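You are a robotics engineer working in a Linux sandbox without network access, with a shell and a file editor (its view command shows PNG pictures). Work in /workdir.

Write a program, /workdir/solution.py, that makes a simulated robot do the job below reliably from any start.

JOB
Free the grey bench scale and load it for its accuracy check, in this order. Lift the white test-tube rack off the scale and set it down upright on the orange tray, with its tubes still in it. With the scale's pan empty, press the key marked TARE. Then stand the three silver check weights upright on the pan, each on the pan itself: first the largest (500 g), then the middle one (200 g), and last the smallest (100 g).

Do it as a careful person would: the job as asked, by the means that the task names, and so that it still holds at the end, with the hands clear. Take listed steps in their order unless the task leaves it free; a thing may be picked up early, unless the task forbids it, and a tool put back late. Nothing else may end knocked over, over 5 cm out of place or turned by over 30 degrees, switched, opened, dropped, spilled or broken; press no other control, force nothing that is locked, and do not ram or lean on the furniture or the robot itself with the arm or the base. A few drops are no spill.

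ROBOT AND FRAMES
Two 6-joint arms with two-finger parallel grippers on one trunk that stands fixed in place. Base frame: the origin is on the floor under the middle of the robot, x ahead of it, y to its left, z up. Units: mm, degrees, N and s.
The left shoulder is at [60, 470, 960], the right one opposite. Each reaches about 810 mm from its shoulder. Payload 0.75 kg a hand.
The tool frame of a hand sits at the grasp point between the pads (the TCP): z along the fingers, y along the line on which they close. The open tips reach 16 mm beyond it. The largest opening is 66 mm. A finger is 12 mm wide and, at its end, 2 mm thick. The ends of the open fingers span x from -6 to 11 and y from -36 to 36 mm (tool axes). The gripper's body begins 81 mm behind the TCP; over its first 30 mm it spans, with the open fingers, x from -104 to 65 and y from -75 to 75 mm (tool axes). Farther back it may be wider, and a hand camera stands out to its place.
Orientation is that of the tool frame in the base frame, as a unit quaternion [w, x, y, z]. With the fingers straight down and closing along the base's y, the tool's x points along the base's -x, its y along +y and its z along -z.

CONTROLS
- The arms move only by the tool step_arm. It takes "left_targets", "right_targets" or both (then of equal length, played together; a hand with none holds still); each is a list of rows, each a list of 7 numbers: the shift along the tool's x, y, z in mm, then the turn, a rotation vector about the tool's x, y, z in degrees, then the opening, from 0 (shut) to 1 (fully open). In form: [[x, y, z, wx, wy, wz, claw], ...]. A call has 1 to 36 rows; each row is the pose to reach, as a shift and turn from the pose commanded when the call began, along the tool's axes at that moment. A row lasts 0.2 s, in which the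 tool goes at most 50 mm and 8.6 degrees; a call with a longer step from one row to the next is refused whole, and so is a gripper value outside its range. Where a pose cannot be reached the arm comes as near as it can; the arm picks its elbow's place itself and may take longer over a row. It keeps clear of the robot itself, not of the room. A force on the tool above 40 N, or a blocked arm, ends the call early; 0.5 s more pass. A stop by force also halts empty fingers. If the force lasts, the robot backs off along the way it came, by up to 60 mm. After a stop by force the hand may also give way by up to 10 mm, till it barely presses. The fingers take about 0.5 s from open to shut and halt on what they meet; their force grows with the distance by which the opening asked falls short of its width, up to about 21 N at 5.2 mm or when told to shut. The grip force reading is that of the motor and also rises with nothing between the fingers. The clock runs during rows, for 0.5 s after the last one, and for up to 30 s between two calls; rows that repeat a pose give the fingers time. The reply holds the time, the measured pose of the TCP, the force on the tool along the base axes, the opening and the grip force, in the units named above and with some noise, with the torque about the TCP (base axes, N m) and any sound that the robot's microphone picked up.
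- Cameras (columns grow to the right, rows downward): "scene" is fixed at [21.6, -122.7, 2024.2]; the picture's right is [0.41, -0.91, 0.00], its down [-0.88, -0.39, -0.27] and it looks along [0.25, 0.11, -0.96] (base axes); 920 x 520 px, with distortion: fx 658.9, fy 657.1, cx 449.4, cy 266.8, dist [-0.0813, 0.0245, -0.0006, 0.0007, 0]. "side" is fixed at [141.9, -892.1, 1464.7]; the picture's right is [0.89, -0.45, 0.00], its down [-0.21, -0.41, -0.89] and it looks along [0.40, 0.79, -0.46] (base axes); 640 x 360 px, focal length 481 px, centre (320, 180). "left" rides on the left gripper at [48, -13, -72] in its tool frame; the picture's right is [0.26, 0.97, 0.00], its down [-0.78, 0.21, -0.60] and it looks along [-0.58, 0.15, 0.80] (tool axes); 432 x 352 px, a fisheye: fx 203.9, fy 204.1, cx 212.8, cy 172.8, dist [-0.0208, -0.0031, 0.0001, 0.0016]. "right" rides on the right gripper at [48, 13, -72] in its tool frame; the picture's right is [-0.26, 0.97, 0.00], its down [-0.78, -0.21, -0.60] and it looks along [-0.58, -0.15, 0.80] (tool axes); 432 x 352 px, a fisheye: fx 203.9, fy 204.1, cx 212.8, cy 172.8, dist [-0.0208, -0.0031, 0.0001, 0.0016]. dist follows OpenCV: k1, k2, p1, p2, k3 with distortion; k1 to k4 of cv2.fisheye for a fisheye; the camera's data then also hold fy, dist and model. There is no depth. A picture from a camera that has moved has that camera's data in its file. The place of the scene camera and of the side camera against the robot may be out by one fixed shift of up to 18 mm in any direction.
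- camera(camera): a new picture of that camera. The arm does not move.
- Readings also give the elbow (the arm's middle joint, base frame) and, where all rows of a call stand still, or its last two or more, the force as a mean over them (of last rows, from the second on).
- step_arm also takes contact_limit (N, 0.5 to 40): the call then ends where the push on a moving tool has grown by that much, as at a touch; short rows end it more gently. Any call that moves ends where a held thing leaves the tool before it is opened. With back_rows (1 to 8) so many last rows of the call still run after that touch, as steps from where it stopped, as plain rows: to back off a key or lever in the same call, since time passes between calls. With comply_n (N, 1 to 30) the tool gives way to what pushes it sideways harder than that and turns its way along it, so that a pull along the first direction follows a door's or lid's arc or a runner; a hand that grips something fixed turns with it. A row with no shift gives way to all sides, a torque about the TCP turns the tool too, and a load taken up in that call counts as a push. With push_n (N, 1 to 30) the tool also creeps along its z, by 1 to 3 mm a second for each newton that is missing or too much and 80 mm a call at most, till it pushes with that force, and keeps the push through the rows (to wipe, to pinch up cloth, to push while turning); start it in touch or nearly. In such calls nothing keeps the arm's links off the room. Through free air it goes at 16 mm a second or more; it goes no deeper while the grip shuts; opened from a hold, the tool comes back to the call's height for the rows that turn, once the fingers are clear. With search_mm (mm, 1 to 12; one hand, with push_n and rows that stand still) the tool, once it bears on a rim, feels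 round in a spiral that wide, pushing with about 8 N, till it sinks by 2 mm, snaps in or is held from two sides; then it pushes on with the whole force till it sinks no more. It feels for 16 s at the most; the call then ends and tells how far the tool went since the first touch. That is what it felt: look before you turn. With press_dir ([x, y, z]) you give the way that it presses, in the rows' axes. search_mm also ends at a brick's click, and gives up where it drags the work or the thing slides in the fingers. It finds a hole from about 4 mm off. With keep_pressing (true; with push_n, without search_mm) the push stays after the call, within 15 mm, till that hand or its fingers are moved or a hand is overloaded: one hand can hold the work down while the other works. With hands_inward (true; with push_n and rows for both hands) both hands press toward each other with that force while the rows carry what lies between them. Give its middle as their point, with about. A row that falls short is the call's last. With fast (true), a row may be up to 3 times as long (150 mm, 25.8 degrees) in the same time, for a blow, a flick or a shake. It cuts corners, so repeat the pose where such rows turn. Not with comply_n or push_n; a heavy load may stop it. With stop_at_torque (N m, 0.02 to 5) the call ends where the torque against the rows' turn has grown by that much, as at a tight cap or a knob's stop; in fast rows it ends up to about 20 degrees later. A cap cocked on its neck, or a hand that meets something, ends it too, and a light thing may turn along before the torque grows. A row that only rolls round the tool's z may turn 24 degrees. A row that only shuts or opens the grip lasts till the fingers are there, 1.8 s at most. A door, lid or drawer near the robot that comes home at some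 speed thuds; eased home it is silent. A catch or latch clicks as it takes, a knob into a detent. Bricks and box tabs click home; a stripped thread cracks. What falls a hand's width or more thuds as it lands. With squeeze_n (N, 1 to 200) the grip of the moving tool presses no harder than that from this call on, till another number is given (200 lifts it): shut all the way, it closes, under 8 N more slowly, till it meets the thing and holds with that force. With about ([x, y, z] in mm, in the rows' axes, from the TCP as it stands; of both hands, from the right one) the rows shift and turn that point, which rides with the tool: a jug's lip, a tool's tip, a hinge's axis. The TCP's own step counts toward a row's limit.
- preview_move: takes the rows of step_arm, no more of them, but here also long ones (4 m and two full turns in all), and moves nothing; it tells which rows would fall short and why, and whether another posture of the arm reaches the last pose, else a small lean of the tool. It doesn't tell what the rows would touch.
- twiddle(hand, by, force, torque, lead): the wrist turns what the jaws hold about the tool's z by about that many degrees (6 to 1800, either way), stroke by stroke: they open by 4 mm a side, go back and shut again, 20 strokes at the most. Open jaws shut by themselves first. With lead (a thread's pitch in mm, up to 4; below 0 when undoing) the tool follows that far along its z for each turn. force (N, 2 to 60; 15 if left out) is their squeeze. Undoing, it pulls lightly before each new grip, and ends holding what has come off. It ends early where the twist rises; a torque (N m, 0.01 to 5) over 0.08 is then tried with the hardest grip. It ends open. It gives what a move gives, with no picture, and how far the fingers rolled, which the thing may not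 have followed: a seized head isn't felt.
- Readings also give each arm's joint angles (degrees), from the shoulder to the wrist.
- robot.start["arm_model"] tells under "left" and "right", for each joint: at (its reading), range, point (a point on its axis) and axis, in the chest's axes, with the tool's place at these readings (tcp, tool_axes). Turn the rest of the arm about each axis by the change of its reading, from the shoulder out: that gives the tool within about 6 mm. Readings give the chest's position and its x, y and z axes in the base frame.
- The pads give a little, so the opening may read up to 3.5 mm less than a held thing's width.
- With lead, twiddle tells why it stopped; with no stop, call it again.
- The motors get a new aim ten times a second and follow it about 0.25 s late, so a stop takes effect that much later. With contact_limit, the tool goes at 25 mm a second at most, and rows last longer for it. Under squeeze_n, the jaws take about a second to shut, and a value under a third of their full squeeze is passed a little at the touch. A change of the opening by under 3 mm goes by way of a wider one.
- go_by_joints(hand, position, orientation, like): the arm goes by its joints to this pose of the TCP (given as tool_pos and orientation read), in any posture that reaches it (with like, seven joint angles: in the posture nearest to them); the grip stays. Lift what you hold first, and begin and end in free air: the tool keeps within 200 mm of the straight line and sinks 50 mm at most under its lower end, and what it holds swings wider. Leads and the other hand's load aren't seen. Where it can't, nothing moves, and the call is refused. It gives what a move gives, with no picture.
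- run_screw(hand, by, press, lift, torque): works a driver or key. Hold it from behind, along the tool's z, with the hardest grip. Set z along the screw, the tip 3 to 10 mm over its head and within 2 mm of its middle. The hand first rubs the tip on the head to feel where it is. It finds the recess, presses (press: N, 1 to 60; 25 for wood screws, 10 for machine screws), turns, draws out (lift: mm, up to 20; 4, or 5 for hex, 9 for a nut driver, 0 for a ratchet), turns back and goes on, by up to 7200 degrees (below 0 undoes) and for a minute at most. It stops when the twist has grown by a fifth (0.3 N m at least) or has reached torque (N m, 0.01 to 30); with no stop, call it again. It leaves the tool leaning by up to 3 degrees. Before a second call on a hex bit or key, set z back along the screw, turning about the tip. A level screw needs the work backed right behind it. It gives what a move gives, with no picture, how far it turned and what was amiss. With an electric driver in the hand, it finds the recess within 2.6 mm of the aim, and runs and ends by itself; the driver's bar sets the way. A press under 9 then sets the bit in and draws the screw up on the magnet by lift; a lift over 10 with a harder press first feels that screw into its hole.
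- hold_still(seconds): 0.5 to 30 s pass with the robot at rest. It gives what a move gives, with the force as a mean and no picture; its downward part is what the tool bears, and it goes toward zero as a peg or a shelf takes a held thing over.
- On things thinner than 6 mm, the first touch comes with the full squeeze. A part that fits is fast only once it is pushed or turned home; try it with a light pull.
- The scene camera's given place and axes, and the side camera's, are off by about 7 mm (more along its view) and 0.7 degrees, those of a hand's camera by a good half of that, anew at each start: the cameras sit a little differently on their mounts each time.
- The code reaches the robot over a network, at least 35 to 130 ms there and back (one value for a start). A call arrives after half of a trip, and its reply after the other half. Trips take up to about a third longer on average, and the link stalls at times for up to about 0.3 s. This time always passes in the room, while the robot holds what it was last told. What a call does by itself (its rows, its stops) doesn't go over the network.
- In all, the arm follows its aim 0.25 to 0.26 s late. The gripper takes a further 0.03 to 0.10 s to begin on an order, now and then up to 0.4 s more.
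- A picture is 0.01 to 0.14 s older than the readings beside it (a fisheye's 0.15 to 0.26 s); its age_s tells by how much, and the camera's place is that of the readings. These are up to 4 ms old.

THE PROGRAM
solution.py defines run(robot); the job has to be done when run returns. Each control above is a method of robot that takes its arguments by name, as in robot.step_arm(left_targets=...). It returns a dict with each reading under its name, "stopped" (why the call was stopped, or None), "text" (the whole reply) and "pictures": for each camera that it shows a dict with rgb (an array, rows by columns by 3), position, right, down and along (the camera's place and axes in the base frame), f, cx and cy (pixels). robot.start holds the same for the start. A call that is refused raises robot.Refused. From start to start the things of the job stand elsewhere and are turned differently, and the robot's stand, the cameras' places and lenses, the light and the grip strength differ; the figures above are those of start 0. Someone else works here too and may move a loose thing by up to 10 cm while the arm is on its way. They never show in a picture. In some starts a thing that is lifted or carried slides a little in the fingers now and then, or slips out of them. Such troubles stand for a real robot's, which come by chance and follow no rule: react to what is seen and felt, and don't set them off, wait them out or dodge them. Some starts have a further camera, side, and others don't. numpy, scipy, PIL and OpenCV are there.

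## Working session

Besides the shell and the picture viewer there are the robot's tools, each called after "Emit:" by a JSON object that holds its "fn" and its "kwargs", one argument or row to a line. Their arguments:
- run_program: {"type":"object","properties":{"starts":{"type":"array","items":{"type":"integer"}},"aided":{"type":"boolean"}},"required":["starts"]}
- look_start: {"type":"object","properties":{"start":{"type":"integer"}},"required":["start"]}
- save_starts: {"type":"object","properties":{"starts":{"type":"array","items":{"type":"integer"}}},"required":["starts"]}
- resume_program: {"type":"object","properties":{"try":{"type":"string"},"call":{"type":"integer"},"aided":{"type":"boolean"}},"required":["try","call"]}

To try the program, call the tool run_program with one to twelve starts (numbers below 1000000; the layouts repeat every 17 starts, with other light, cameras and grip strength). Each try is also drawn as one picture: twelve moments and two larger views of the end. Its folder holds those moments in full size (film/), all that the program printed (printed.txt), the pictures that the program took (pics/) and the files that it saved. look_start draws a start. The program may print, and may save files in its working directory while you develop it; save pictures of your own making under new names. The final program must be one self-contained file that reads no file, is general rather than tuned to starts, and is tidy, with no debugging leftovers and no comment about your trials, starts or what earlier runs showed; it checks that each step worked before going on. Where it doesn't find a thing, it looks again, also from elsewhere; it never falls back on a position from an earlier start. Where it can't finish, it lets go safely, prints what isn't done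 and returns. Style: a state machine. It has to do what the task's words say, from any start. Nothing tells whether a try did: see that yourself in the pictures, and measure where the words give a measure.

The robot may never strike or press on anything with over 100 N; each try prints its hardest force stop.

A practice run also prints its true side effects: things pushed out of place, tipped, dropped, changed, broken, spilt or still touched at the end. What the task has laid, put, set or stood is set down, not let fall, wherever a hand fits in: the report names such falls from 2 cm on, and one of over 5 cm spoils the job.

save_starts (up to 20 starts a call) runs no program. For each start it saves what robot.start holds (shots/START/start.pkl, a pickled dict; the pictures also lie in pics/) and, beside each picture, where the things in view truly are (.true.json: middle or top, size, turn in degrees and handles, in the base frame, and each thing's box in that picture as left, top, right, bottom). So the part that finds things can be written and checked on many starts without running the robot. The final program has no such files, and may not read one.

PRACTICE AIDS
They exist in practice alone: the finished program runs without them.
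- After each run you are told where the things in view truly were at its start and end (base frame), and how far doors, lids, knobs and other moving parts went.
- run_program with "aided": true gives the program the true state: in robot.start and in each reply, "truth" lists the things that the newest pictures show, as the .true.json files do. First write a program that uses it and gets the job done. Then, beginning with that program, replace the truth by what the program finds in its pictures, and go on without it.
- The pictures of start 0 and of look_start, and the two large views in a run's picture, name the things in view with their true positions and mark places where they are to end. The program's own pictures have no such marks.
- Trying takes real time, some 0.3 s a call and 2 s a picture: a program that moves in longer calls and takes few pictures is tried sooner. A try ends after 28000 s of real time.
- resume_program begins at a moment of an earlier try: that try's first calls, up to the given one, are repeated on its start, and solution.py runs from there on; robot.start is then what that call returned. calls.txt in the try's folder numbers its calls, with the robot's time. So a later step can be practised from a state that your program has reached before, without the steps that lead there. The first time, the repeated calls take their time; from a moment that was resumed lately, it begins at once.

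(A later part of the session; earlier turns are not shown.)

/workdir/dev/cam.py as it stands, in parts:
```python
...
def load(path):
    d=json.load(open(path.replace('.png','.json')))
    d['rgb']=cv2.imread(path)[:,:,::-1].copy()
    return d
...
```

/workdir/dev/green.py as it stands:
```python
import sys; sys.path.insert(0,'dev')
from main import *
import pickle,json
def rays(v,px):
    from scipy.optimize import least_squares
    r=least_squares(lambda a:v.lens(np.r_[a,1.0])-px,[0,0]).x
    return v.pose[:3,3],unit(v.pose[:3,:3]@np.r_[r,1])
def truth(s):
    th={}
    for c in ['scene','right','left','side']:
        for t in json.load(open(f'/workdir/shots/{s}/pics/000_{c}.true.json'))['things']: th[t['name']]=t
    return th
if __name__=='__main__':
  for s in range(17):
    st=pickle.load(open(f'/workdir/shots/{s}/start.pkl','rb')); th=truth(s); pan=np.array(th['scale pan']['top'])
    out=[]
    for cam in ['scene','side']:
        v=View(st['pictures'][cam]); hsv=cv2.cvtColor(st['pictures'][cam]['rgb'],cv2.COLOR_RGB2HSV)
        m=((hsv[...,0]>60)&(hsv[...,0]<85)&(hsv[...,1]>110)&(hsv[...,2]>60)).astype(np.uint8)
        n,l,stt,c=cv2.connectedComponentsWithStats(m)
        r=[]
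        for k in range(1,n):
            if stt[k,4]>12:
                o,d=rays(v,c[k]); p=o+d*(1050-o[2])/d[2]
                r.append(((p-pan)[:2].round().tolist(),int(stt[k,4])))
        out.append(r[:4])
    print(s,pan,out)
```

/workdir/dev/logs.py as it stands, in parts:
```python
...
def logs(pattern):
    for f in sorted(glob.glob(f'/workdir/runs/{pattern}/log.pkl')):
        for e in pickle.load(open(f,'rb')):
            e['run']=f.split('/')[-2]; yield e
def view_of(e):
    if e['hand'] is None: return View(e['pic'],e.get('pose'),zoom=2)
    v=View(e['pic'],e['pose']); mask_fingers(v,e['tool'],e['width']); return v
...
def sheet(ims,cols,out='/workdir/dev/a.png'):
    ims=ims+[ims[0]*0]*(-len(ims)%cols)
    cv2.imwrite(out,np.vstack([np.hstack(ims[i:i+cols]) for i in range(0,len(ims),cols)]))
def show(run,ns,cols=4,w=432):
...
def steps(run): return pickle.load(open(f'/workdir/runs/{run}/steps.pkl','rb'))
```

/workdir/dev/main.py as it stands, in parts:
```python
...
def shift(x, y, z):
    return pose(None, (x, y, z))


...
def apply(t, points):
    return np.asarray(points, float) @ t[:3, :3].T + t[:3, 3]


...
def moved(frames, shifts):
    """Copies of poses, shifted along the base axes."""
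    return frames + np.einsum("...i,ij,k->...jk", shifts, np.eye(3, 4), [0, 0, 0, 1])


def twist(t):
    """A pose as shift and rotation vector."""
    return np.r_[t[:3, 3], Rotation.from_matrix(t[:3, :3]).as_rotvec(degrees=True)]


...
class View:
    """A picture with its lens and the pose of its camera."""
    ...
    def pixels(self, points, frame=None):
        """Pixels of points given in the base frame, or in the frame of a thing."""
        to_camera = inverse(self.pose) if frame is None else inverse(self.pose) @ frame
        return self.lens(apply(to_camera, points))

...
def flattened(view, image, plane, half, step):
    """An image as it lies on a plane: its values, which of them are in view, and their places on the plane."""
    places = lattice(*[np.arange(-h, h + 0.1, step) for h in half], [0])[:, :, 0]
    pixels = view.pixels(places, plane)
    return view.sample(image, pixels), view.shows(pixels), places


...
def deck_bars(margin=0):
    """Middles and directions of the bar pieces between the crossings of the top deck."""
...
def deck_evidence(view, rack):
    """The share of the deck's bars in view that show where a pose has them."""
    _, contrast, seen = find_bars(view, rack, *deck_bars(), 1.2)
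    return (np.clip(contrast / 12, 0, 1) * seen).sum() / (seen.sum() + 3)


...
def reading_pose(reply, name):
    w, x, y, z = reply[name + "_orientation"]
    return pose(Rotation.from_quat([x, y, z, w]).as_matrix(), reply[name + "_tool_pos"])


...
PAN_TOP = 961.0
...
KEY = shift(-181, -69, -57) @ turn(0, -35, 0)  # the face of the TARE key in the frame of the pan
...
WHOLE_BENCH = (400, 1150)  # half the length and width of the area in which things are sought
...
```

View /workdir/dev/a.png

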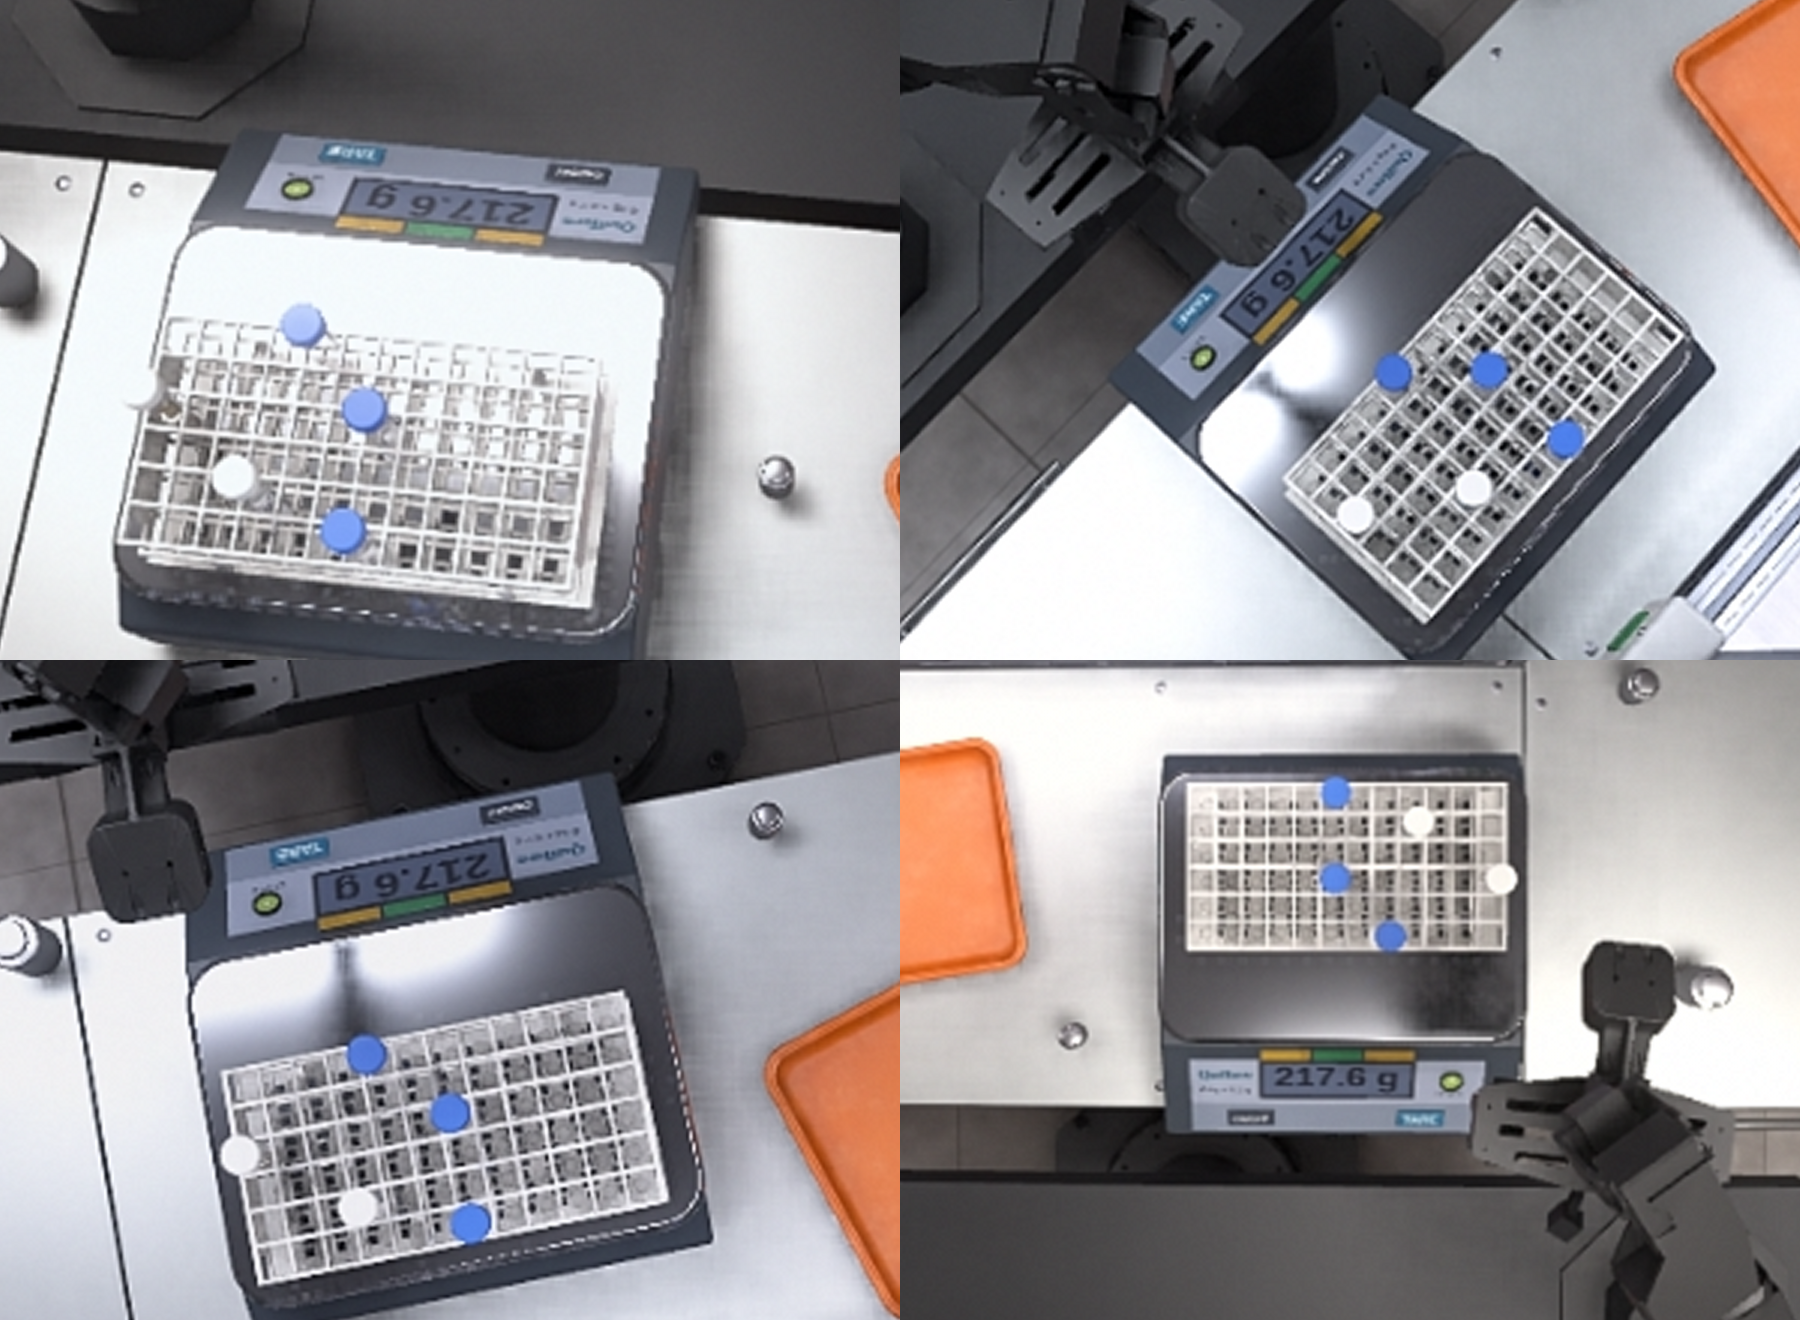

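```bash
cd /workdir/dev; cat > t_rank.py <<'EOF'
from logs import *
from green import truth
out=[]
for s in range(34):
    st=pickle.load(open(f'/workdir/shots/{s}/start.pkl','rb')); view=View(st['pictures']['scene'],zoom=2)
    T=truth(s); p=np.array(T['scale pan'].get('top',T['scale pan'].get('centre')))
    red, green, blue = np.moveaxis(view.rgb, -1, 0); r=[]
    for hue, mark in ((np.minimum(green, blue) - red, np.zeros(3)),(1.5*green-red-.5*blue-np.maximum(green-blue,0)*2, np.zeros(3)), (green - np.maximum(red, blue), np.array([71, 72, -1.5]))):
        marks = moved(shift(450,0,PAN_TOP+KEY[2,3]), KEY[:3, :3] @ mark)
        flat, seen, places = flattened(view, hue / (green + 15), marks, WHOLE_BENCH, 2)
        tint = ndimage.gaussian_filter(flat * seen, 4)
        peaks = np.flatnonzero((tint == ndimage.maximum_filter(tint, 15)) & (tint > 0.03))
        o=peaks[np.argsort(-tint.flat[peaks])]; spots=apply(marks, places.reshape(-1, 3)[o])
        d=np.linalg.norm((spots-(p+apply(KEY,mark)))[:,:2],axis=1); k=np.flatnonzero(d<45)
        r.append(f'{k[0]}:{tint.flat[o[k[0]]]:.2f}' if len(k) else '-')
    out.append(f'{s} '+' '.join(r))
print(' | '.join(out))
EOF
python t_rank.py; python -c "
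from logs import *
for r in ('014_start3','014_start4'):
  for s in steps(r):
    if r[-1]=='3' and 28<=s['n']<=39: print(s['n'],s['state'],s['right_tool_pos'],s['right_grip_width'],s['right_finger_force'],s.get('heard'))
es=[e for e in logs('014_start3') if e['load']][:4]
ims=[]
for e in es:
    v=view_of(e); g=e['tool']@e['load']['held']; print(e['n'],twist(e['load']['held']),round(deck_evidence(v,g),2))
    im=cv2.resize(e['pic']['rgb'][:,:,::-1],None,fx=2,fy=2)
    for p in v.pixels(deck_bars()[0],g): cv2.circle(im,tuple(int(2*a+.5) for a in p),2,(0,0,255),-1)
    ims.append(im)
sheet(ims,2)
"
```

```text
28 take_rack [455.9, -417.3, 1052.8] 42.3 32.9 None
29 take_rack [455.1, -417.1, 1053.4] 42.3 33.2 None
30 take_rack [455.1, -417.1, 1054.8] 42.3 32.5 None
31 take_rack [454.3, -419.4, 1059.3] 42.3 32.8 None
32 take_rack [454.8, -417.6, 1059.5] 42.3 32.7 None
34 take_rack [452.3, -417.8, 1054.8] 42.3 33.0 None
35 take_rack [451.8, -416.8, 1057.0] 42.3 32.9 None
37 carry_rack [316.1, -119.3, 1058.6] 14.8 33.7 None
38 carry_rack [316.0, -119.0, 1058.5] 14.8 32.6 NoneTraceback (most recent call last):
  File "/workdir/dev/t_rank.py", line 6, in <module>
    T=truth(s); p=np.array(T['scale pan'].get('top',T['scale pan'].get('centre')))
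                           ~^^^^^^^^^^^^^
KeyError: 'scale pan'
Traceback (most recent call last):
  File "<string>", line 6, in <module>
    es=[e for e in logs('014_start3') if e['load']][:4]
                                         ~^^^^^^^^
KeyError: 'load'
```

View /workdir/dev/a.png

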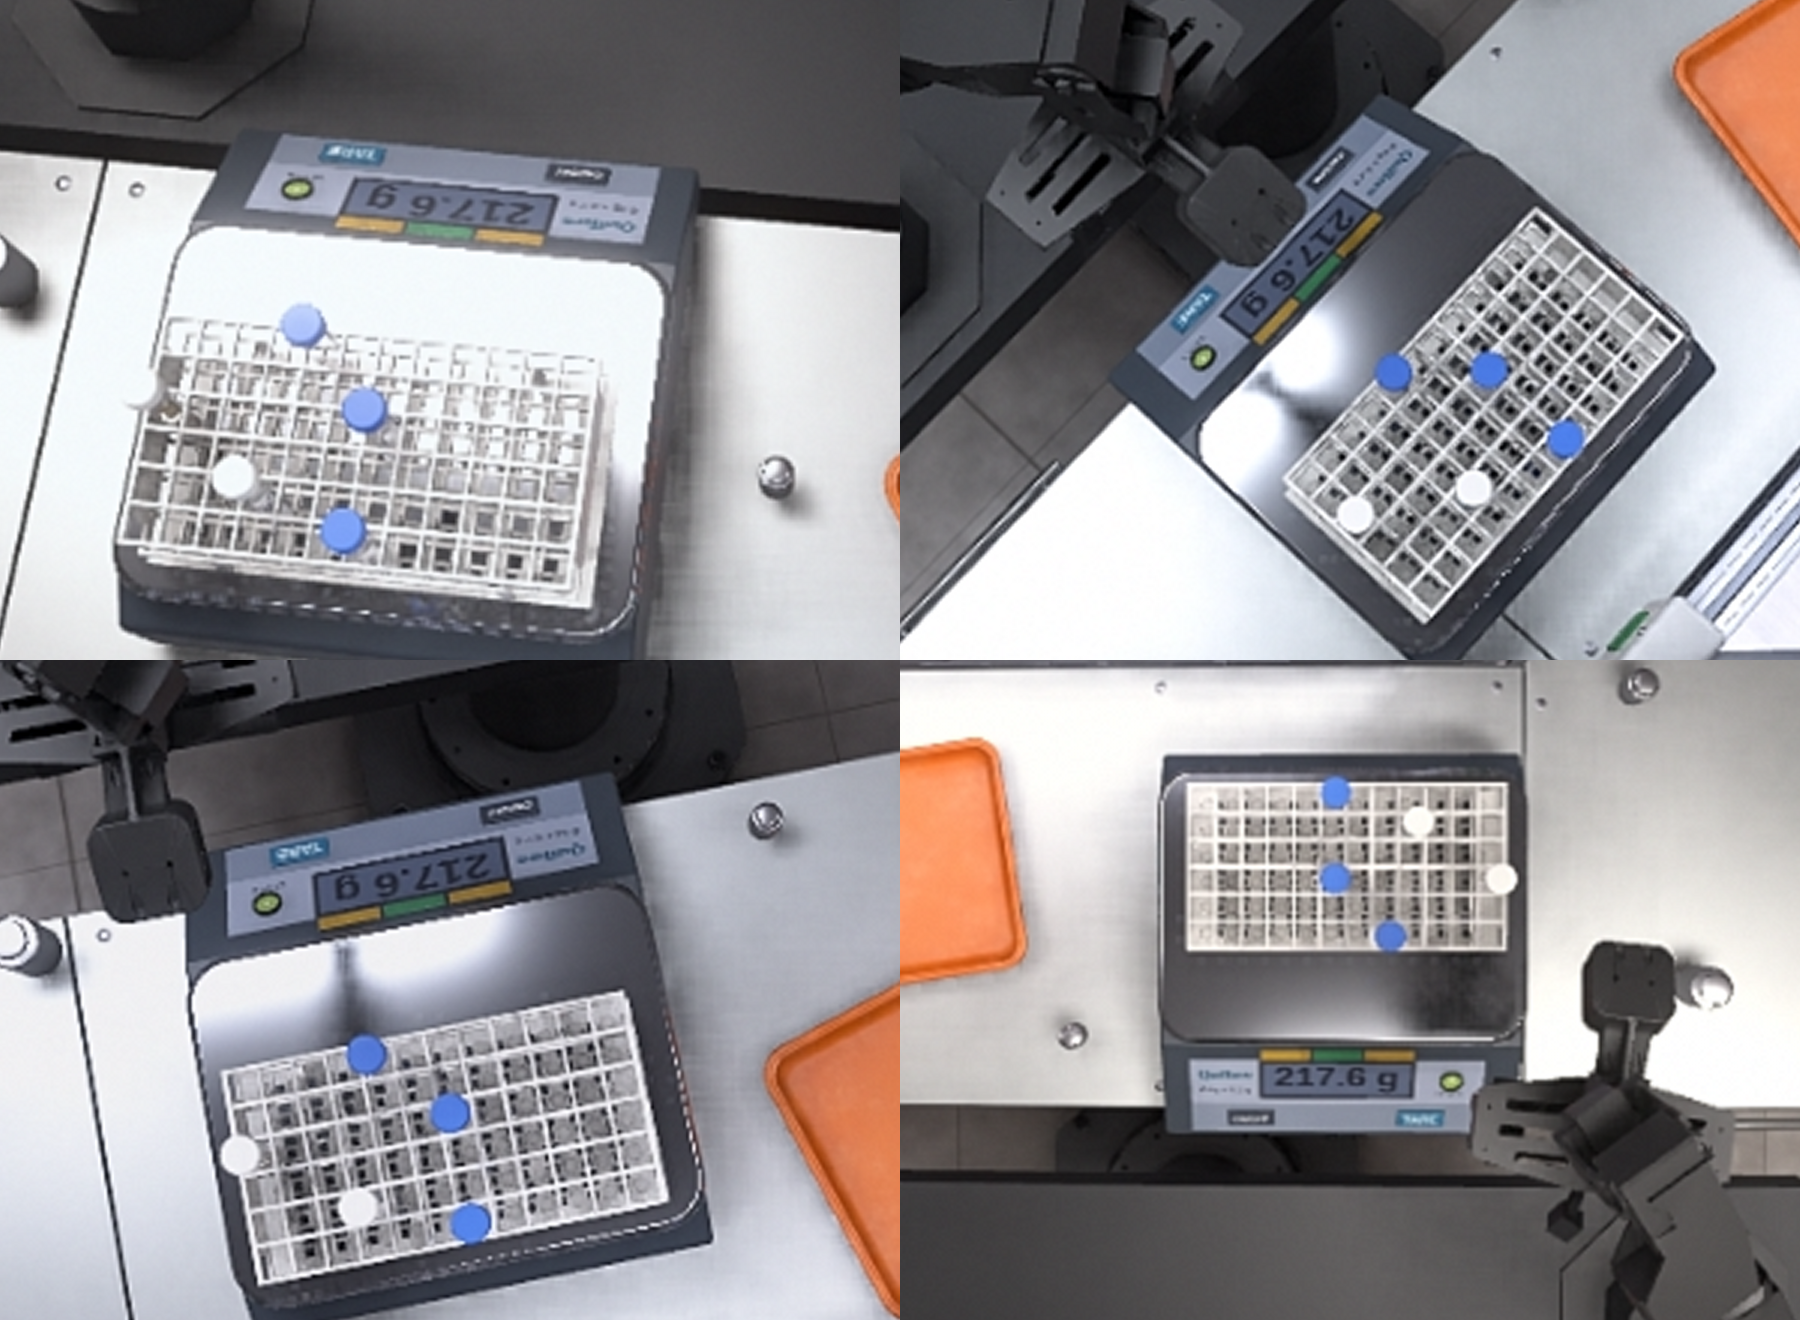

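```bash
cd /workdir/dev; sed -i "s/T=truth(s); p=np.array.*/T=truth(s)\n    if 'scale pan' not in T: continue\n    p=np.array(T['scale pan'].get('top',T['scale pan'].get('centre')))/" t_rank.py; python t_rank.py; python -c "
from logs import *
for s in steps('014_start3'):
    if 36<=s['n']: print(s['n'],s['state'],s['right_tool_pos'],s['right_grip_width'],s['right_finger_force'],s['right_force'],s.get('heard'))
for e in logs('014_start3'):
    if e['n'] in (36,39): print(e['n'],{k:(t.get('centre'),t.get('tilt')) for k,t in e['truth'].items() if k in('test-tube rack','waste tube')})
show('014_start3',[33,36,39,45],cols=4)
"; ls ../runs/014_start3/film
```

```text
0 1:0.25 0:0.16 1:0.03 | 1 3:0.18 0:0.11 1:0.05 | 2 6:0.18 4:0.09 0:0.05 | 3 2:0.15 1:0.09 0:0.06 | 4 7:0.16 5:0.10 0:0.05 | 5 4:0.15 2:0.07 - | 6 5:0.17 2:0.10 1:0.10 | 7 4:0.20 1:0.10 - | 8 1:0.20 1:0.12 1:0.13 | 9 2:0.11 0:0.09 0:0.08 | 10 2:0.23 0:0.15 2:0.08 | 11 6:0.18 4:0.08 - | 12 3:0.11 0:0.06 0:0.05 | 13 3:0.19 0:0.12 0:0.11 | 14 8:0.16 6:0.10 0:0.11 | 15 2:0.12 0:0.07 1:0.07 | 16 3:0.15 0:0.07 1:0.04 | 17 3:0.15 0:0.08 0:0.07 | 18 17:0.15 15:0.09 3:0.09 | 19 4:0.16 1:0.11 0:0.11 | 20 5:0.14 0:0.07 0:0.05 | 21 11:0.20 8:0.11 0:0.05 | 22 3:0.12 0:0.08 0:0.11 | 23 3:0.16 0:0.09 0:0.09 | 24 4:0.05 - 0:0.08 | 26 3:0.18 0:0.11 0:0.09 | 27 2:0.11 0:0.05 2:0.09 | 28 4:0.17 2:0.10 1:0.07 | 29 6:0.08 6:0.04 0:0.08 | 30 3:0.14 0:0.09 1:0.12 | 31 4:0.12 2:0.06 0:0.06 | 32 3:0.15 0:0.10 0:0.10
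37 carry_rack [316.1, -119.3, 1058.6] 14.8 33.7 [-7.7, -14.1, -9.0] None
38 carry_rack [316.0, -119.0, 1058.5] 14.8 32.6 [2.9, 4.3, 3.6] None
53 give_up [452.9, -413.9, 1061.0] 14.8 33.1 [15.3, 3.7, 9.0] None
54 give_up [452.8, -413.9, 1061.0] 14.8 32.9 [14.7, 3.2, 8.8] None
55 give_up [452.4, -414.0, 1060.9] 14.8 33.3 [13.4, 3.6, 11.5] None
56 give_up [452.4, -413.7, 1061.0] 53.7 0.1 [-0.4, 0.3, -0.8] None
57 give_up [450.7, -416.3, 1106.9] 53.7 0.1 [-13.3, -1.9, -10.3] None
58 give_up [80.9, -748.2, 1164.7] 53.7 0.0 [0.9, -0.2, 7.0] None
59 give_up [80.4, -748.0, 1164.5] 65.8 0.0 [-1.4, 0.2, 0.8] None
36 {'test-tube rack': ([458.0, -316.0, 1017.0], 1), 'waste tube': ([448.0, -426.0, 1043.0], 1)}
39 {'test-tube rack': ([371.0, -26.0, 985.0], 5), 'waste tube': ([313.0, -118.0, 1020.0], 1)}
00_0s.png
01_13s.png
02_13s.png
03_42s.png
04_53s.png
05_62s.png
06_75s.png
07_80s.png
08_95s.png
09_112s.png
10_118s.png
11_128s.png
```

View /workdir/dev/a.png

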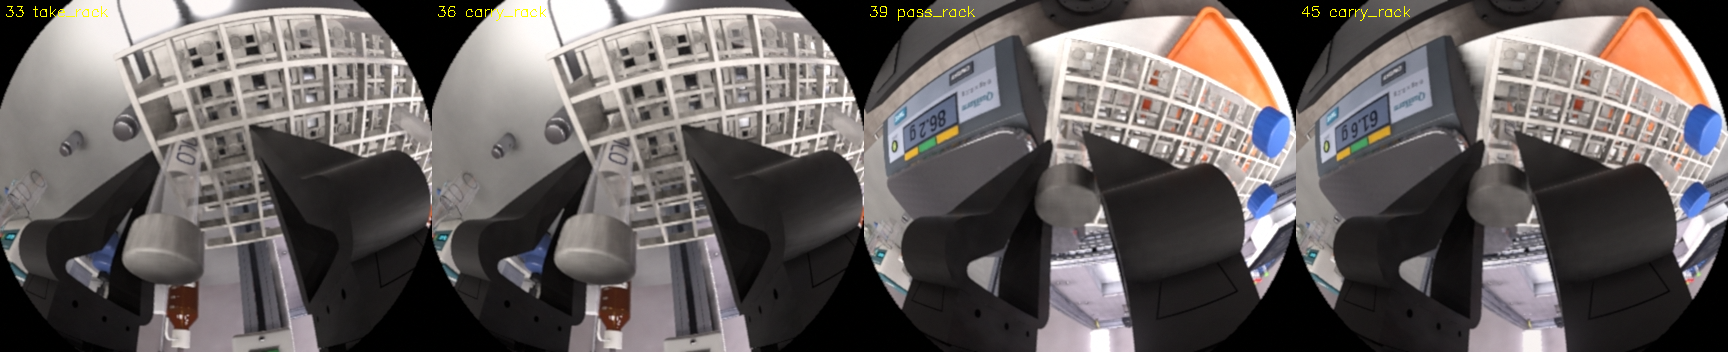

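```bash
cd /workdir/dev
python -c "
from logs import *
for s in steps('014_start4'):
    if s['n'] in (2,4,6,7,8,10,15,44,45,46,47,48,49,50,51,52,54,57,59,60,62,66,68): print(s['n'],s['state'],s['left_tool_pos'],s['left_joint angles'],s['right_tool_pos'],s['right_grip_width'])
print([s['text'] for s in steps('014_start4') if s['n']==7][0][:700])
st=pickle.load(open('/workdir/shots/4/start.pkl','rb')); print(st['arm_model']['left']['range'], st['left_joint angles'])
"; cat ../runs/014_start4/trace.txt | head -1 | cut -c1-400
```

```text
2 survey [82.1, 746.5, 1170.7] [-85.9, -22.2, 0.0, 92.1, 0.8, 94.5, -0.6] [83.9, -748.3, 1169.0] 66.1
4 take_rack [362.7, 159.5, 1030.0] [43.8, 33.7, 0.0, 49.4, 5.0, 120.6, 15.4] [83.5, -747.0, 1168.9] 66.1
7 take_rack [283.9, 239.6, 1126.5] [43.2, 9.3, 0.0, 68.6, 5.1, 125.4, 15.3] [83.5, -746.7, 1169.2] 66.1
8 take_rack [285.0, 240.0, 1125.9] [43.1, 9.2, 0.0, 68.8, 5.1, 125.2, 15.0] [83.5, -746.7, 1169.2] 66.1
10 take_rack [187.0, 307.7, 1146.9] [47.4, -13.1, 0.0, 90.7, 5.8, 125.3, 19.0] [83.7, -746.5, 1169.5] 66.1
15 take_rack [188.8, 312.4, 1145.3] [47.3, -13.3, 0.0, 91.2, 4.3, 125.4, 18.8] [226.0, -287.7, 1012.1] 54.0
44 take_rack [188.0, 314.3, 1146.1] [47.3, -13.6, 0.0, 91.4, 4.2, 125.6, 18.7] [501.5, -420.1, 1053.2] 42.5
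46 take_rack [188.0, 314.3, 1146.2] [47.3, -13.6, 0.0, 91.4, 4.2, 125.6, 18.7] [501.0, -420.1, 1053.4] 42.5
48 carry_rack [188.9, 315.4, 1146.1] [47.3, -13.7, 0.0, 91.4, 3.7, 125.6, 18.4] [500.9, -420.0, 1054.0] 42.5
49 carry_rack [188.5, 315.7, 1145.7] [47.3, -13.7, 0.0, 91.6, 3.6, 125.6, 18.3] [341.8, -73.7, 1053.5] 42.5
50 carry_rack [188.5, 315.7, 1145.7] [47.3, -13.7, 0.0, 91.6, 3.6, 125.6, 18.3] [340.4, -72.7, 1056.5] 42.5
52 pass_rack [188.5, 315.8, 1145.8] [47.3, -13.8, 0.0, 91.6, 3.6, 125.5, 18.3] [340.8, -72.6, 1056.8] 42.5
54 recover [202.7, 371.7, 1120.3] [35.7, -16.2, 0.0, 100.6, -1.2, 125.2, 5.8] [341.4, -72.3, 1056.8] 42.5
57 carry_rack [203.8, 377.0, 1118.7] [34.2, -16.3, 0.0, 101.2, -1.4, 125.4, 4.5] [341.8, -72.2, 1056.7] 42.5
59 carry_rack [203.4, 377.5, 1118.5] [34.2, -16.3, 0.0, 101.3, -1.4, 125.4, 4.5] [341.7, -73.3, 1054.1] 42.5
62 pass_rack [204.4, 381.2, 1119.1] [33.9, -16.6, 0.0, 101.5, -2.5, 125.4, 2.5] [341.5, -73.1, 1053.6] 42.5
66 recover [106.0, 399.3, 1091.9] [40.8, -32.5, 0.0, 119.9, 8.3, 125.2, 6.6] [341.4, -73.0, 1052.6] 42.5
clock: 39.2
left_tool_pos: [283.9, 239.6, 1126.5]
left_orientation: [-0.196, 0.253, 0.945, 0.063]
left_force: [12.2, -12.4, 7.5]
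left_moment: [-0.26, -0.26, 0.02]
left_grip_width: 65.8
left_finger_force: 0.1
left_joint angles: [43.2, 9.3, 0.0, 68.6, 5.1, 125.4, 15.3]
left_elbow: [139.8, 397.6, 1247.5]
left hand out of reach, approached as far as the arm can: row 10 (row 10: joint 5 at its end (1 is at the shoulder); short by 8.0 mm and 0.0 degrees)
right_tool_pos: [83.5, -746.7, 1169.2]
right_orientation: [0.102, 0.671, 0.73, -0.083]
right_force: [0.0, -4.1, 2.1]
right_moment: [0.09, -0.01, 0.01]
right_grip_width: 66.1
right_finger_force: 0.0
right_joint angles: [-85.8, -21.9, 0.0, 92.1, 1.0
[[-175.0, 175.0], [-104.0, 70.0], [0.0, 0.0], [2.0, 178.0], [-175.0, 175.0], [-105.0, 126.0], [-175.0, 175.0]] [-0.1, -17.5, 0.0, 84.2, 0.0, 113.7, -0.2]
survey@0 take_rack@3 take_rack@9 take_rack@13 carry_rack@46 pass_rack@50 recover@52 carry_rack@55 pass_rack@59 recover@64 carry_rack@67 recover@68 recover@68 recover@68 recover@68 recover@68 recover@68 recover@68 recover@68 recover@68 recover@68 recover@68 give_up@68
```

```bash
cd /workdir/dev; python -c "
from logs import *
for r,ns in (('014_start13',range(84,93)),('014_start15',range(91,98))):
  for s in steps(r):
    if s['n'] in ns:
        T=reading_pose(s,'left'); w=T[:3,3]-200*T[:3,2]-[60,470,960]
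        print(s['n'],s['state'],s['left_tool_pos'],s['left_joint angles'],'span',round(np.linalg.norm(w)),s['left_force'],s['left_moment'],'STOP' if s['stopped'] else '')
import collections
rows=[]
for r in sorted(glob.glob('/workdir/runs/01[234]*/steps.pkl')):
  for s in pickle.load(open(r,'rb')):
    for h,y in (('left',470),('right',-470)):
        T=reading_pose(s,h); w=T[:3,3]-200*T[:3,2]-[60,y,960]; rows.append((np.linalg.norm(w),np.linalg.norm(s[h+'_force'])))
rows=np.array(rows)
for a in range(250,600,25):
    m=(rows[:,0]>=a)&(rows[:,0]<a+25)
    if m.any(): print(a,m.sum(),np.percentile(rows[m,1],[50,90,100]),end=' | ')
"
```

```text
84 take_weight [413.4, -97.9, 891.1] [57.0, 47.6, 0.0, 54.8, 5.6, 43.0, -5.9] span 563 [-2.5, 1.8, -8.7] [-0.22, -0.19, 0.0] 
85 take_weight [414.7, -98.5, 894.5] [56.9, 47.3, 0.0, 54.8, 5.6, 42.5, -5.8] span 562 [14.2, -22.0, -0.1] [0.2, 0.2, 0.0] 
86 take_weight [414.6, -97.6, 901.4] [56.9, 47.3, 0.0, 53.2, 5.4, 45.0, -5.7] span 565 [-3.1, 4.2, -13.1] [-0.27, -0.08, -0.01] 
87 carry_weight [409.9, -92.6, 895.4] [56.9, 46.9, 0.0, 54.4, 5.6, 45.8, -5.8] span 563 [-16.2, 24.8, -5.4] [-0.23, -0.15, 0.07] STOP
88 carry_weight [401.2, -78.2, 896.2] [56.9, 44.6, 0.0, 57.4, 5.3, 48.3, -5.4] span 557 [-8.3, 12.4, -1.4] [0.33, 0.12, 0.01] STOP
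89 carry_weight [390.7, -62.8, 897.2] [56.9, 42.3, 0.0, 60.3, 5.2, 51.2, -5.3] span 551 [-13.5, 20.3, -2.7] [0.32, 0.15, -0.02] STOP
90 carry_weight [532.1, 95.7, 1007.6] [37.5, 27.4, 0.0, 67.7, 3.4, 50.6, -1.8] span 534 [23.0, -17.8, -1.3] [0.22, 0.4, 0.02] 
91 set_weight [531.1, 98.7, 1019.4] [37.5, 25.9, 0.0, 68.3, 3.1, 50.3, -1.5] span 532 [15.9, -12.7, -5.7] [-0.27, -0.17, -0.01] 
92 set_weight [530.8, 98.8, 1021.9] [37.5, 25.6, 0.0, 68.4, 3.1, 50.2, -1.5] span 532 [19.0, -14.5, -3.2] [0.19, 0.25, 0.03] 
91 take_weight [320.7, 9.8, 886.3] [60.2, 41.3, 0.0, 60.3, 0.6, 80.6, 136.6] span 551 [11.6, -22.4, -2.3] [0.19, 0.08, 0.04] 
92 take_weight [321.6, 10.8, 885.9] [60.2, 41.2, 0.0, 60.6, 0.3, 80.4, 136.6] span 551 [12.3, -22.3, 0.3] [0.33, 0.14, -0.02] 
93 take_weight [321.3, 11.4, 894.8] [60.2, 41.2, 0.0, 58.8, 0.3, 82.8, 136.6] span 554 [-1.8, 3.3, -12.8] [-0.31, -0.23, -0.03] 
94 carry_weight [346.1, 30.9, 1013.1] [56.8, 41.7, 0.0, 35.2, 0.3, 106.6, 122.9] span 593 [2.6, -4.4, 1.6] [0.36, 0.08, 0.0] STOP
95 carry_weight [363.8, 45.5, 1001.4] [54.4, 42.5, 0.0, 36.1, 0.0, 106.8, 112.4] span 592 [2.5, -2.2, 0.1] [0.09, -0.03, 0.01] STOP
96 carry_weight [486.6, 245.1, 1010.0] [27.9, 27.7, 0.0, 60.1, -0.2, 95.0, 4.9] span 552 [-4.4, 1.2, -14.0] [-0.2, -0.35, 0.04] 
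97 carry_weight [503.1, 277.9, 1016.7] [23.4, 27.8, 0.0, 58.6, 0.0, 96.3, -12.0] span 555 [-9.0, 2.3, -9.9] [-0.03, -0.22, 0.06] 
250 19 [ 9.  12.4 14.6] | 275 34 [ 8.  12.9 17. ] | 300 24 [ 7.6 10.2 10.4] | 325 43 [ 7.5 11.8 16. ] | 350 30 [ 3.8  8.2 11.9] | 375 47 [ 7.6 12.  17.4] | 400 99 [ 8.9 16.5 19.9] | 425 60 [ 9.9 15.1 19. ] | 450 1579 [ 1.6 10.2 18.8] | 475 149 [10.5 18.2 21.6] | 500 186 [11.4 21.8 24.2] | 525 307 [11.7 24.2 29.1] | 550 216 [18.7 28.1 34.1] | 575 59 [24.5 31.1 34.4] | 
```

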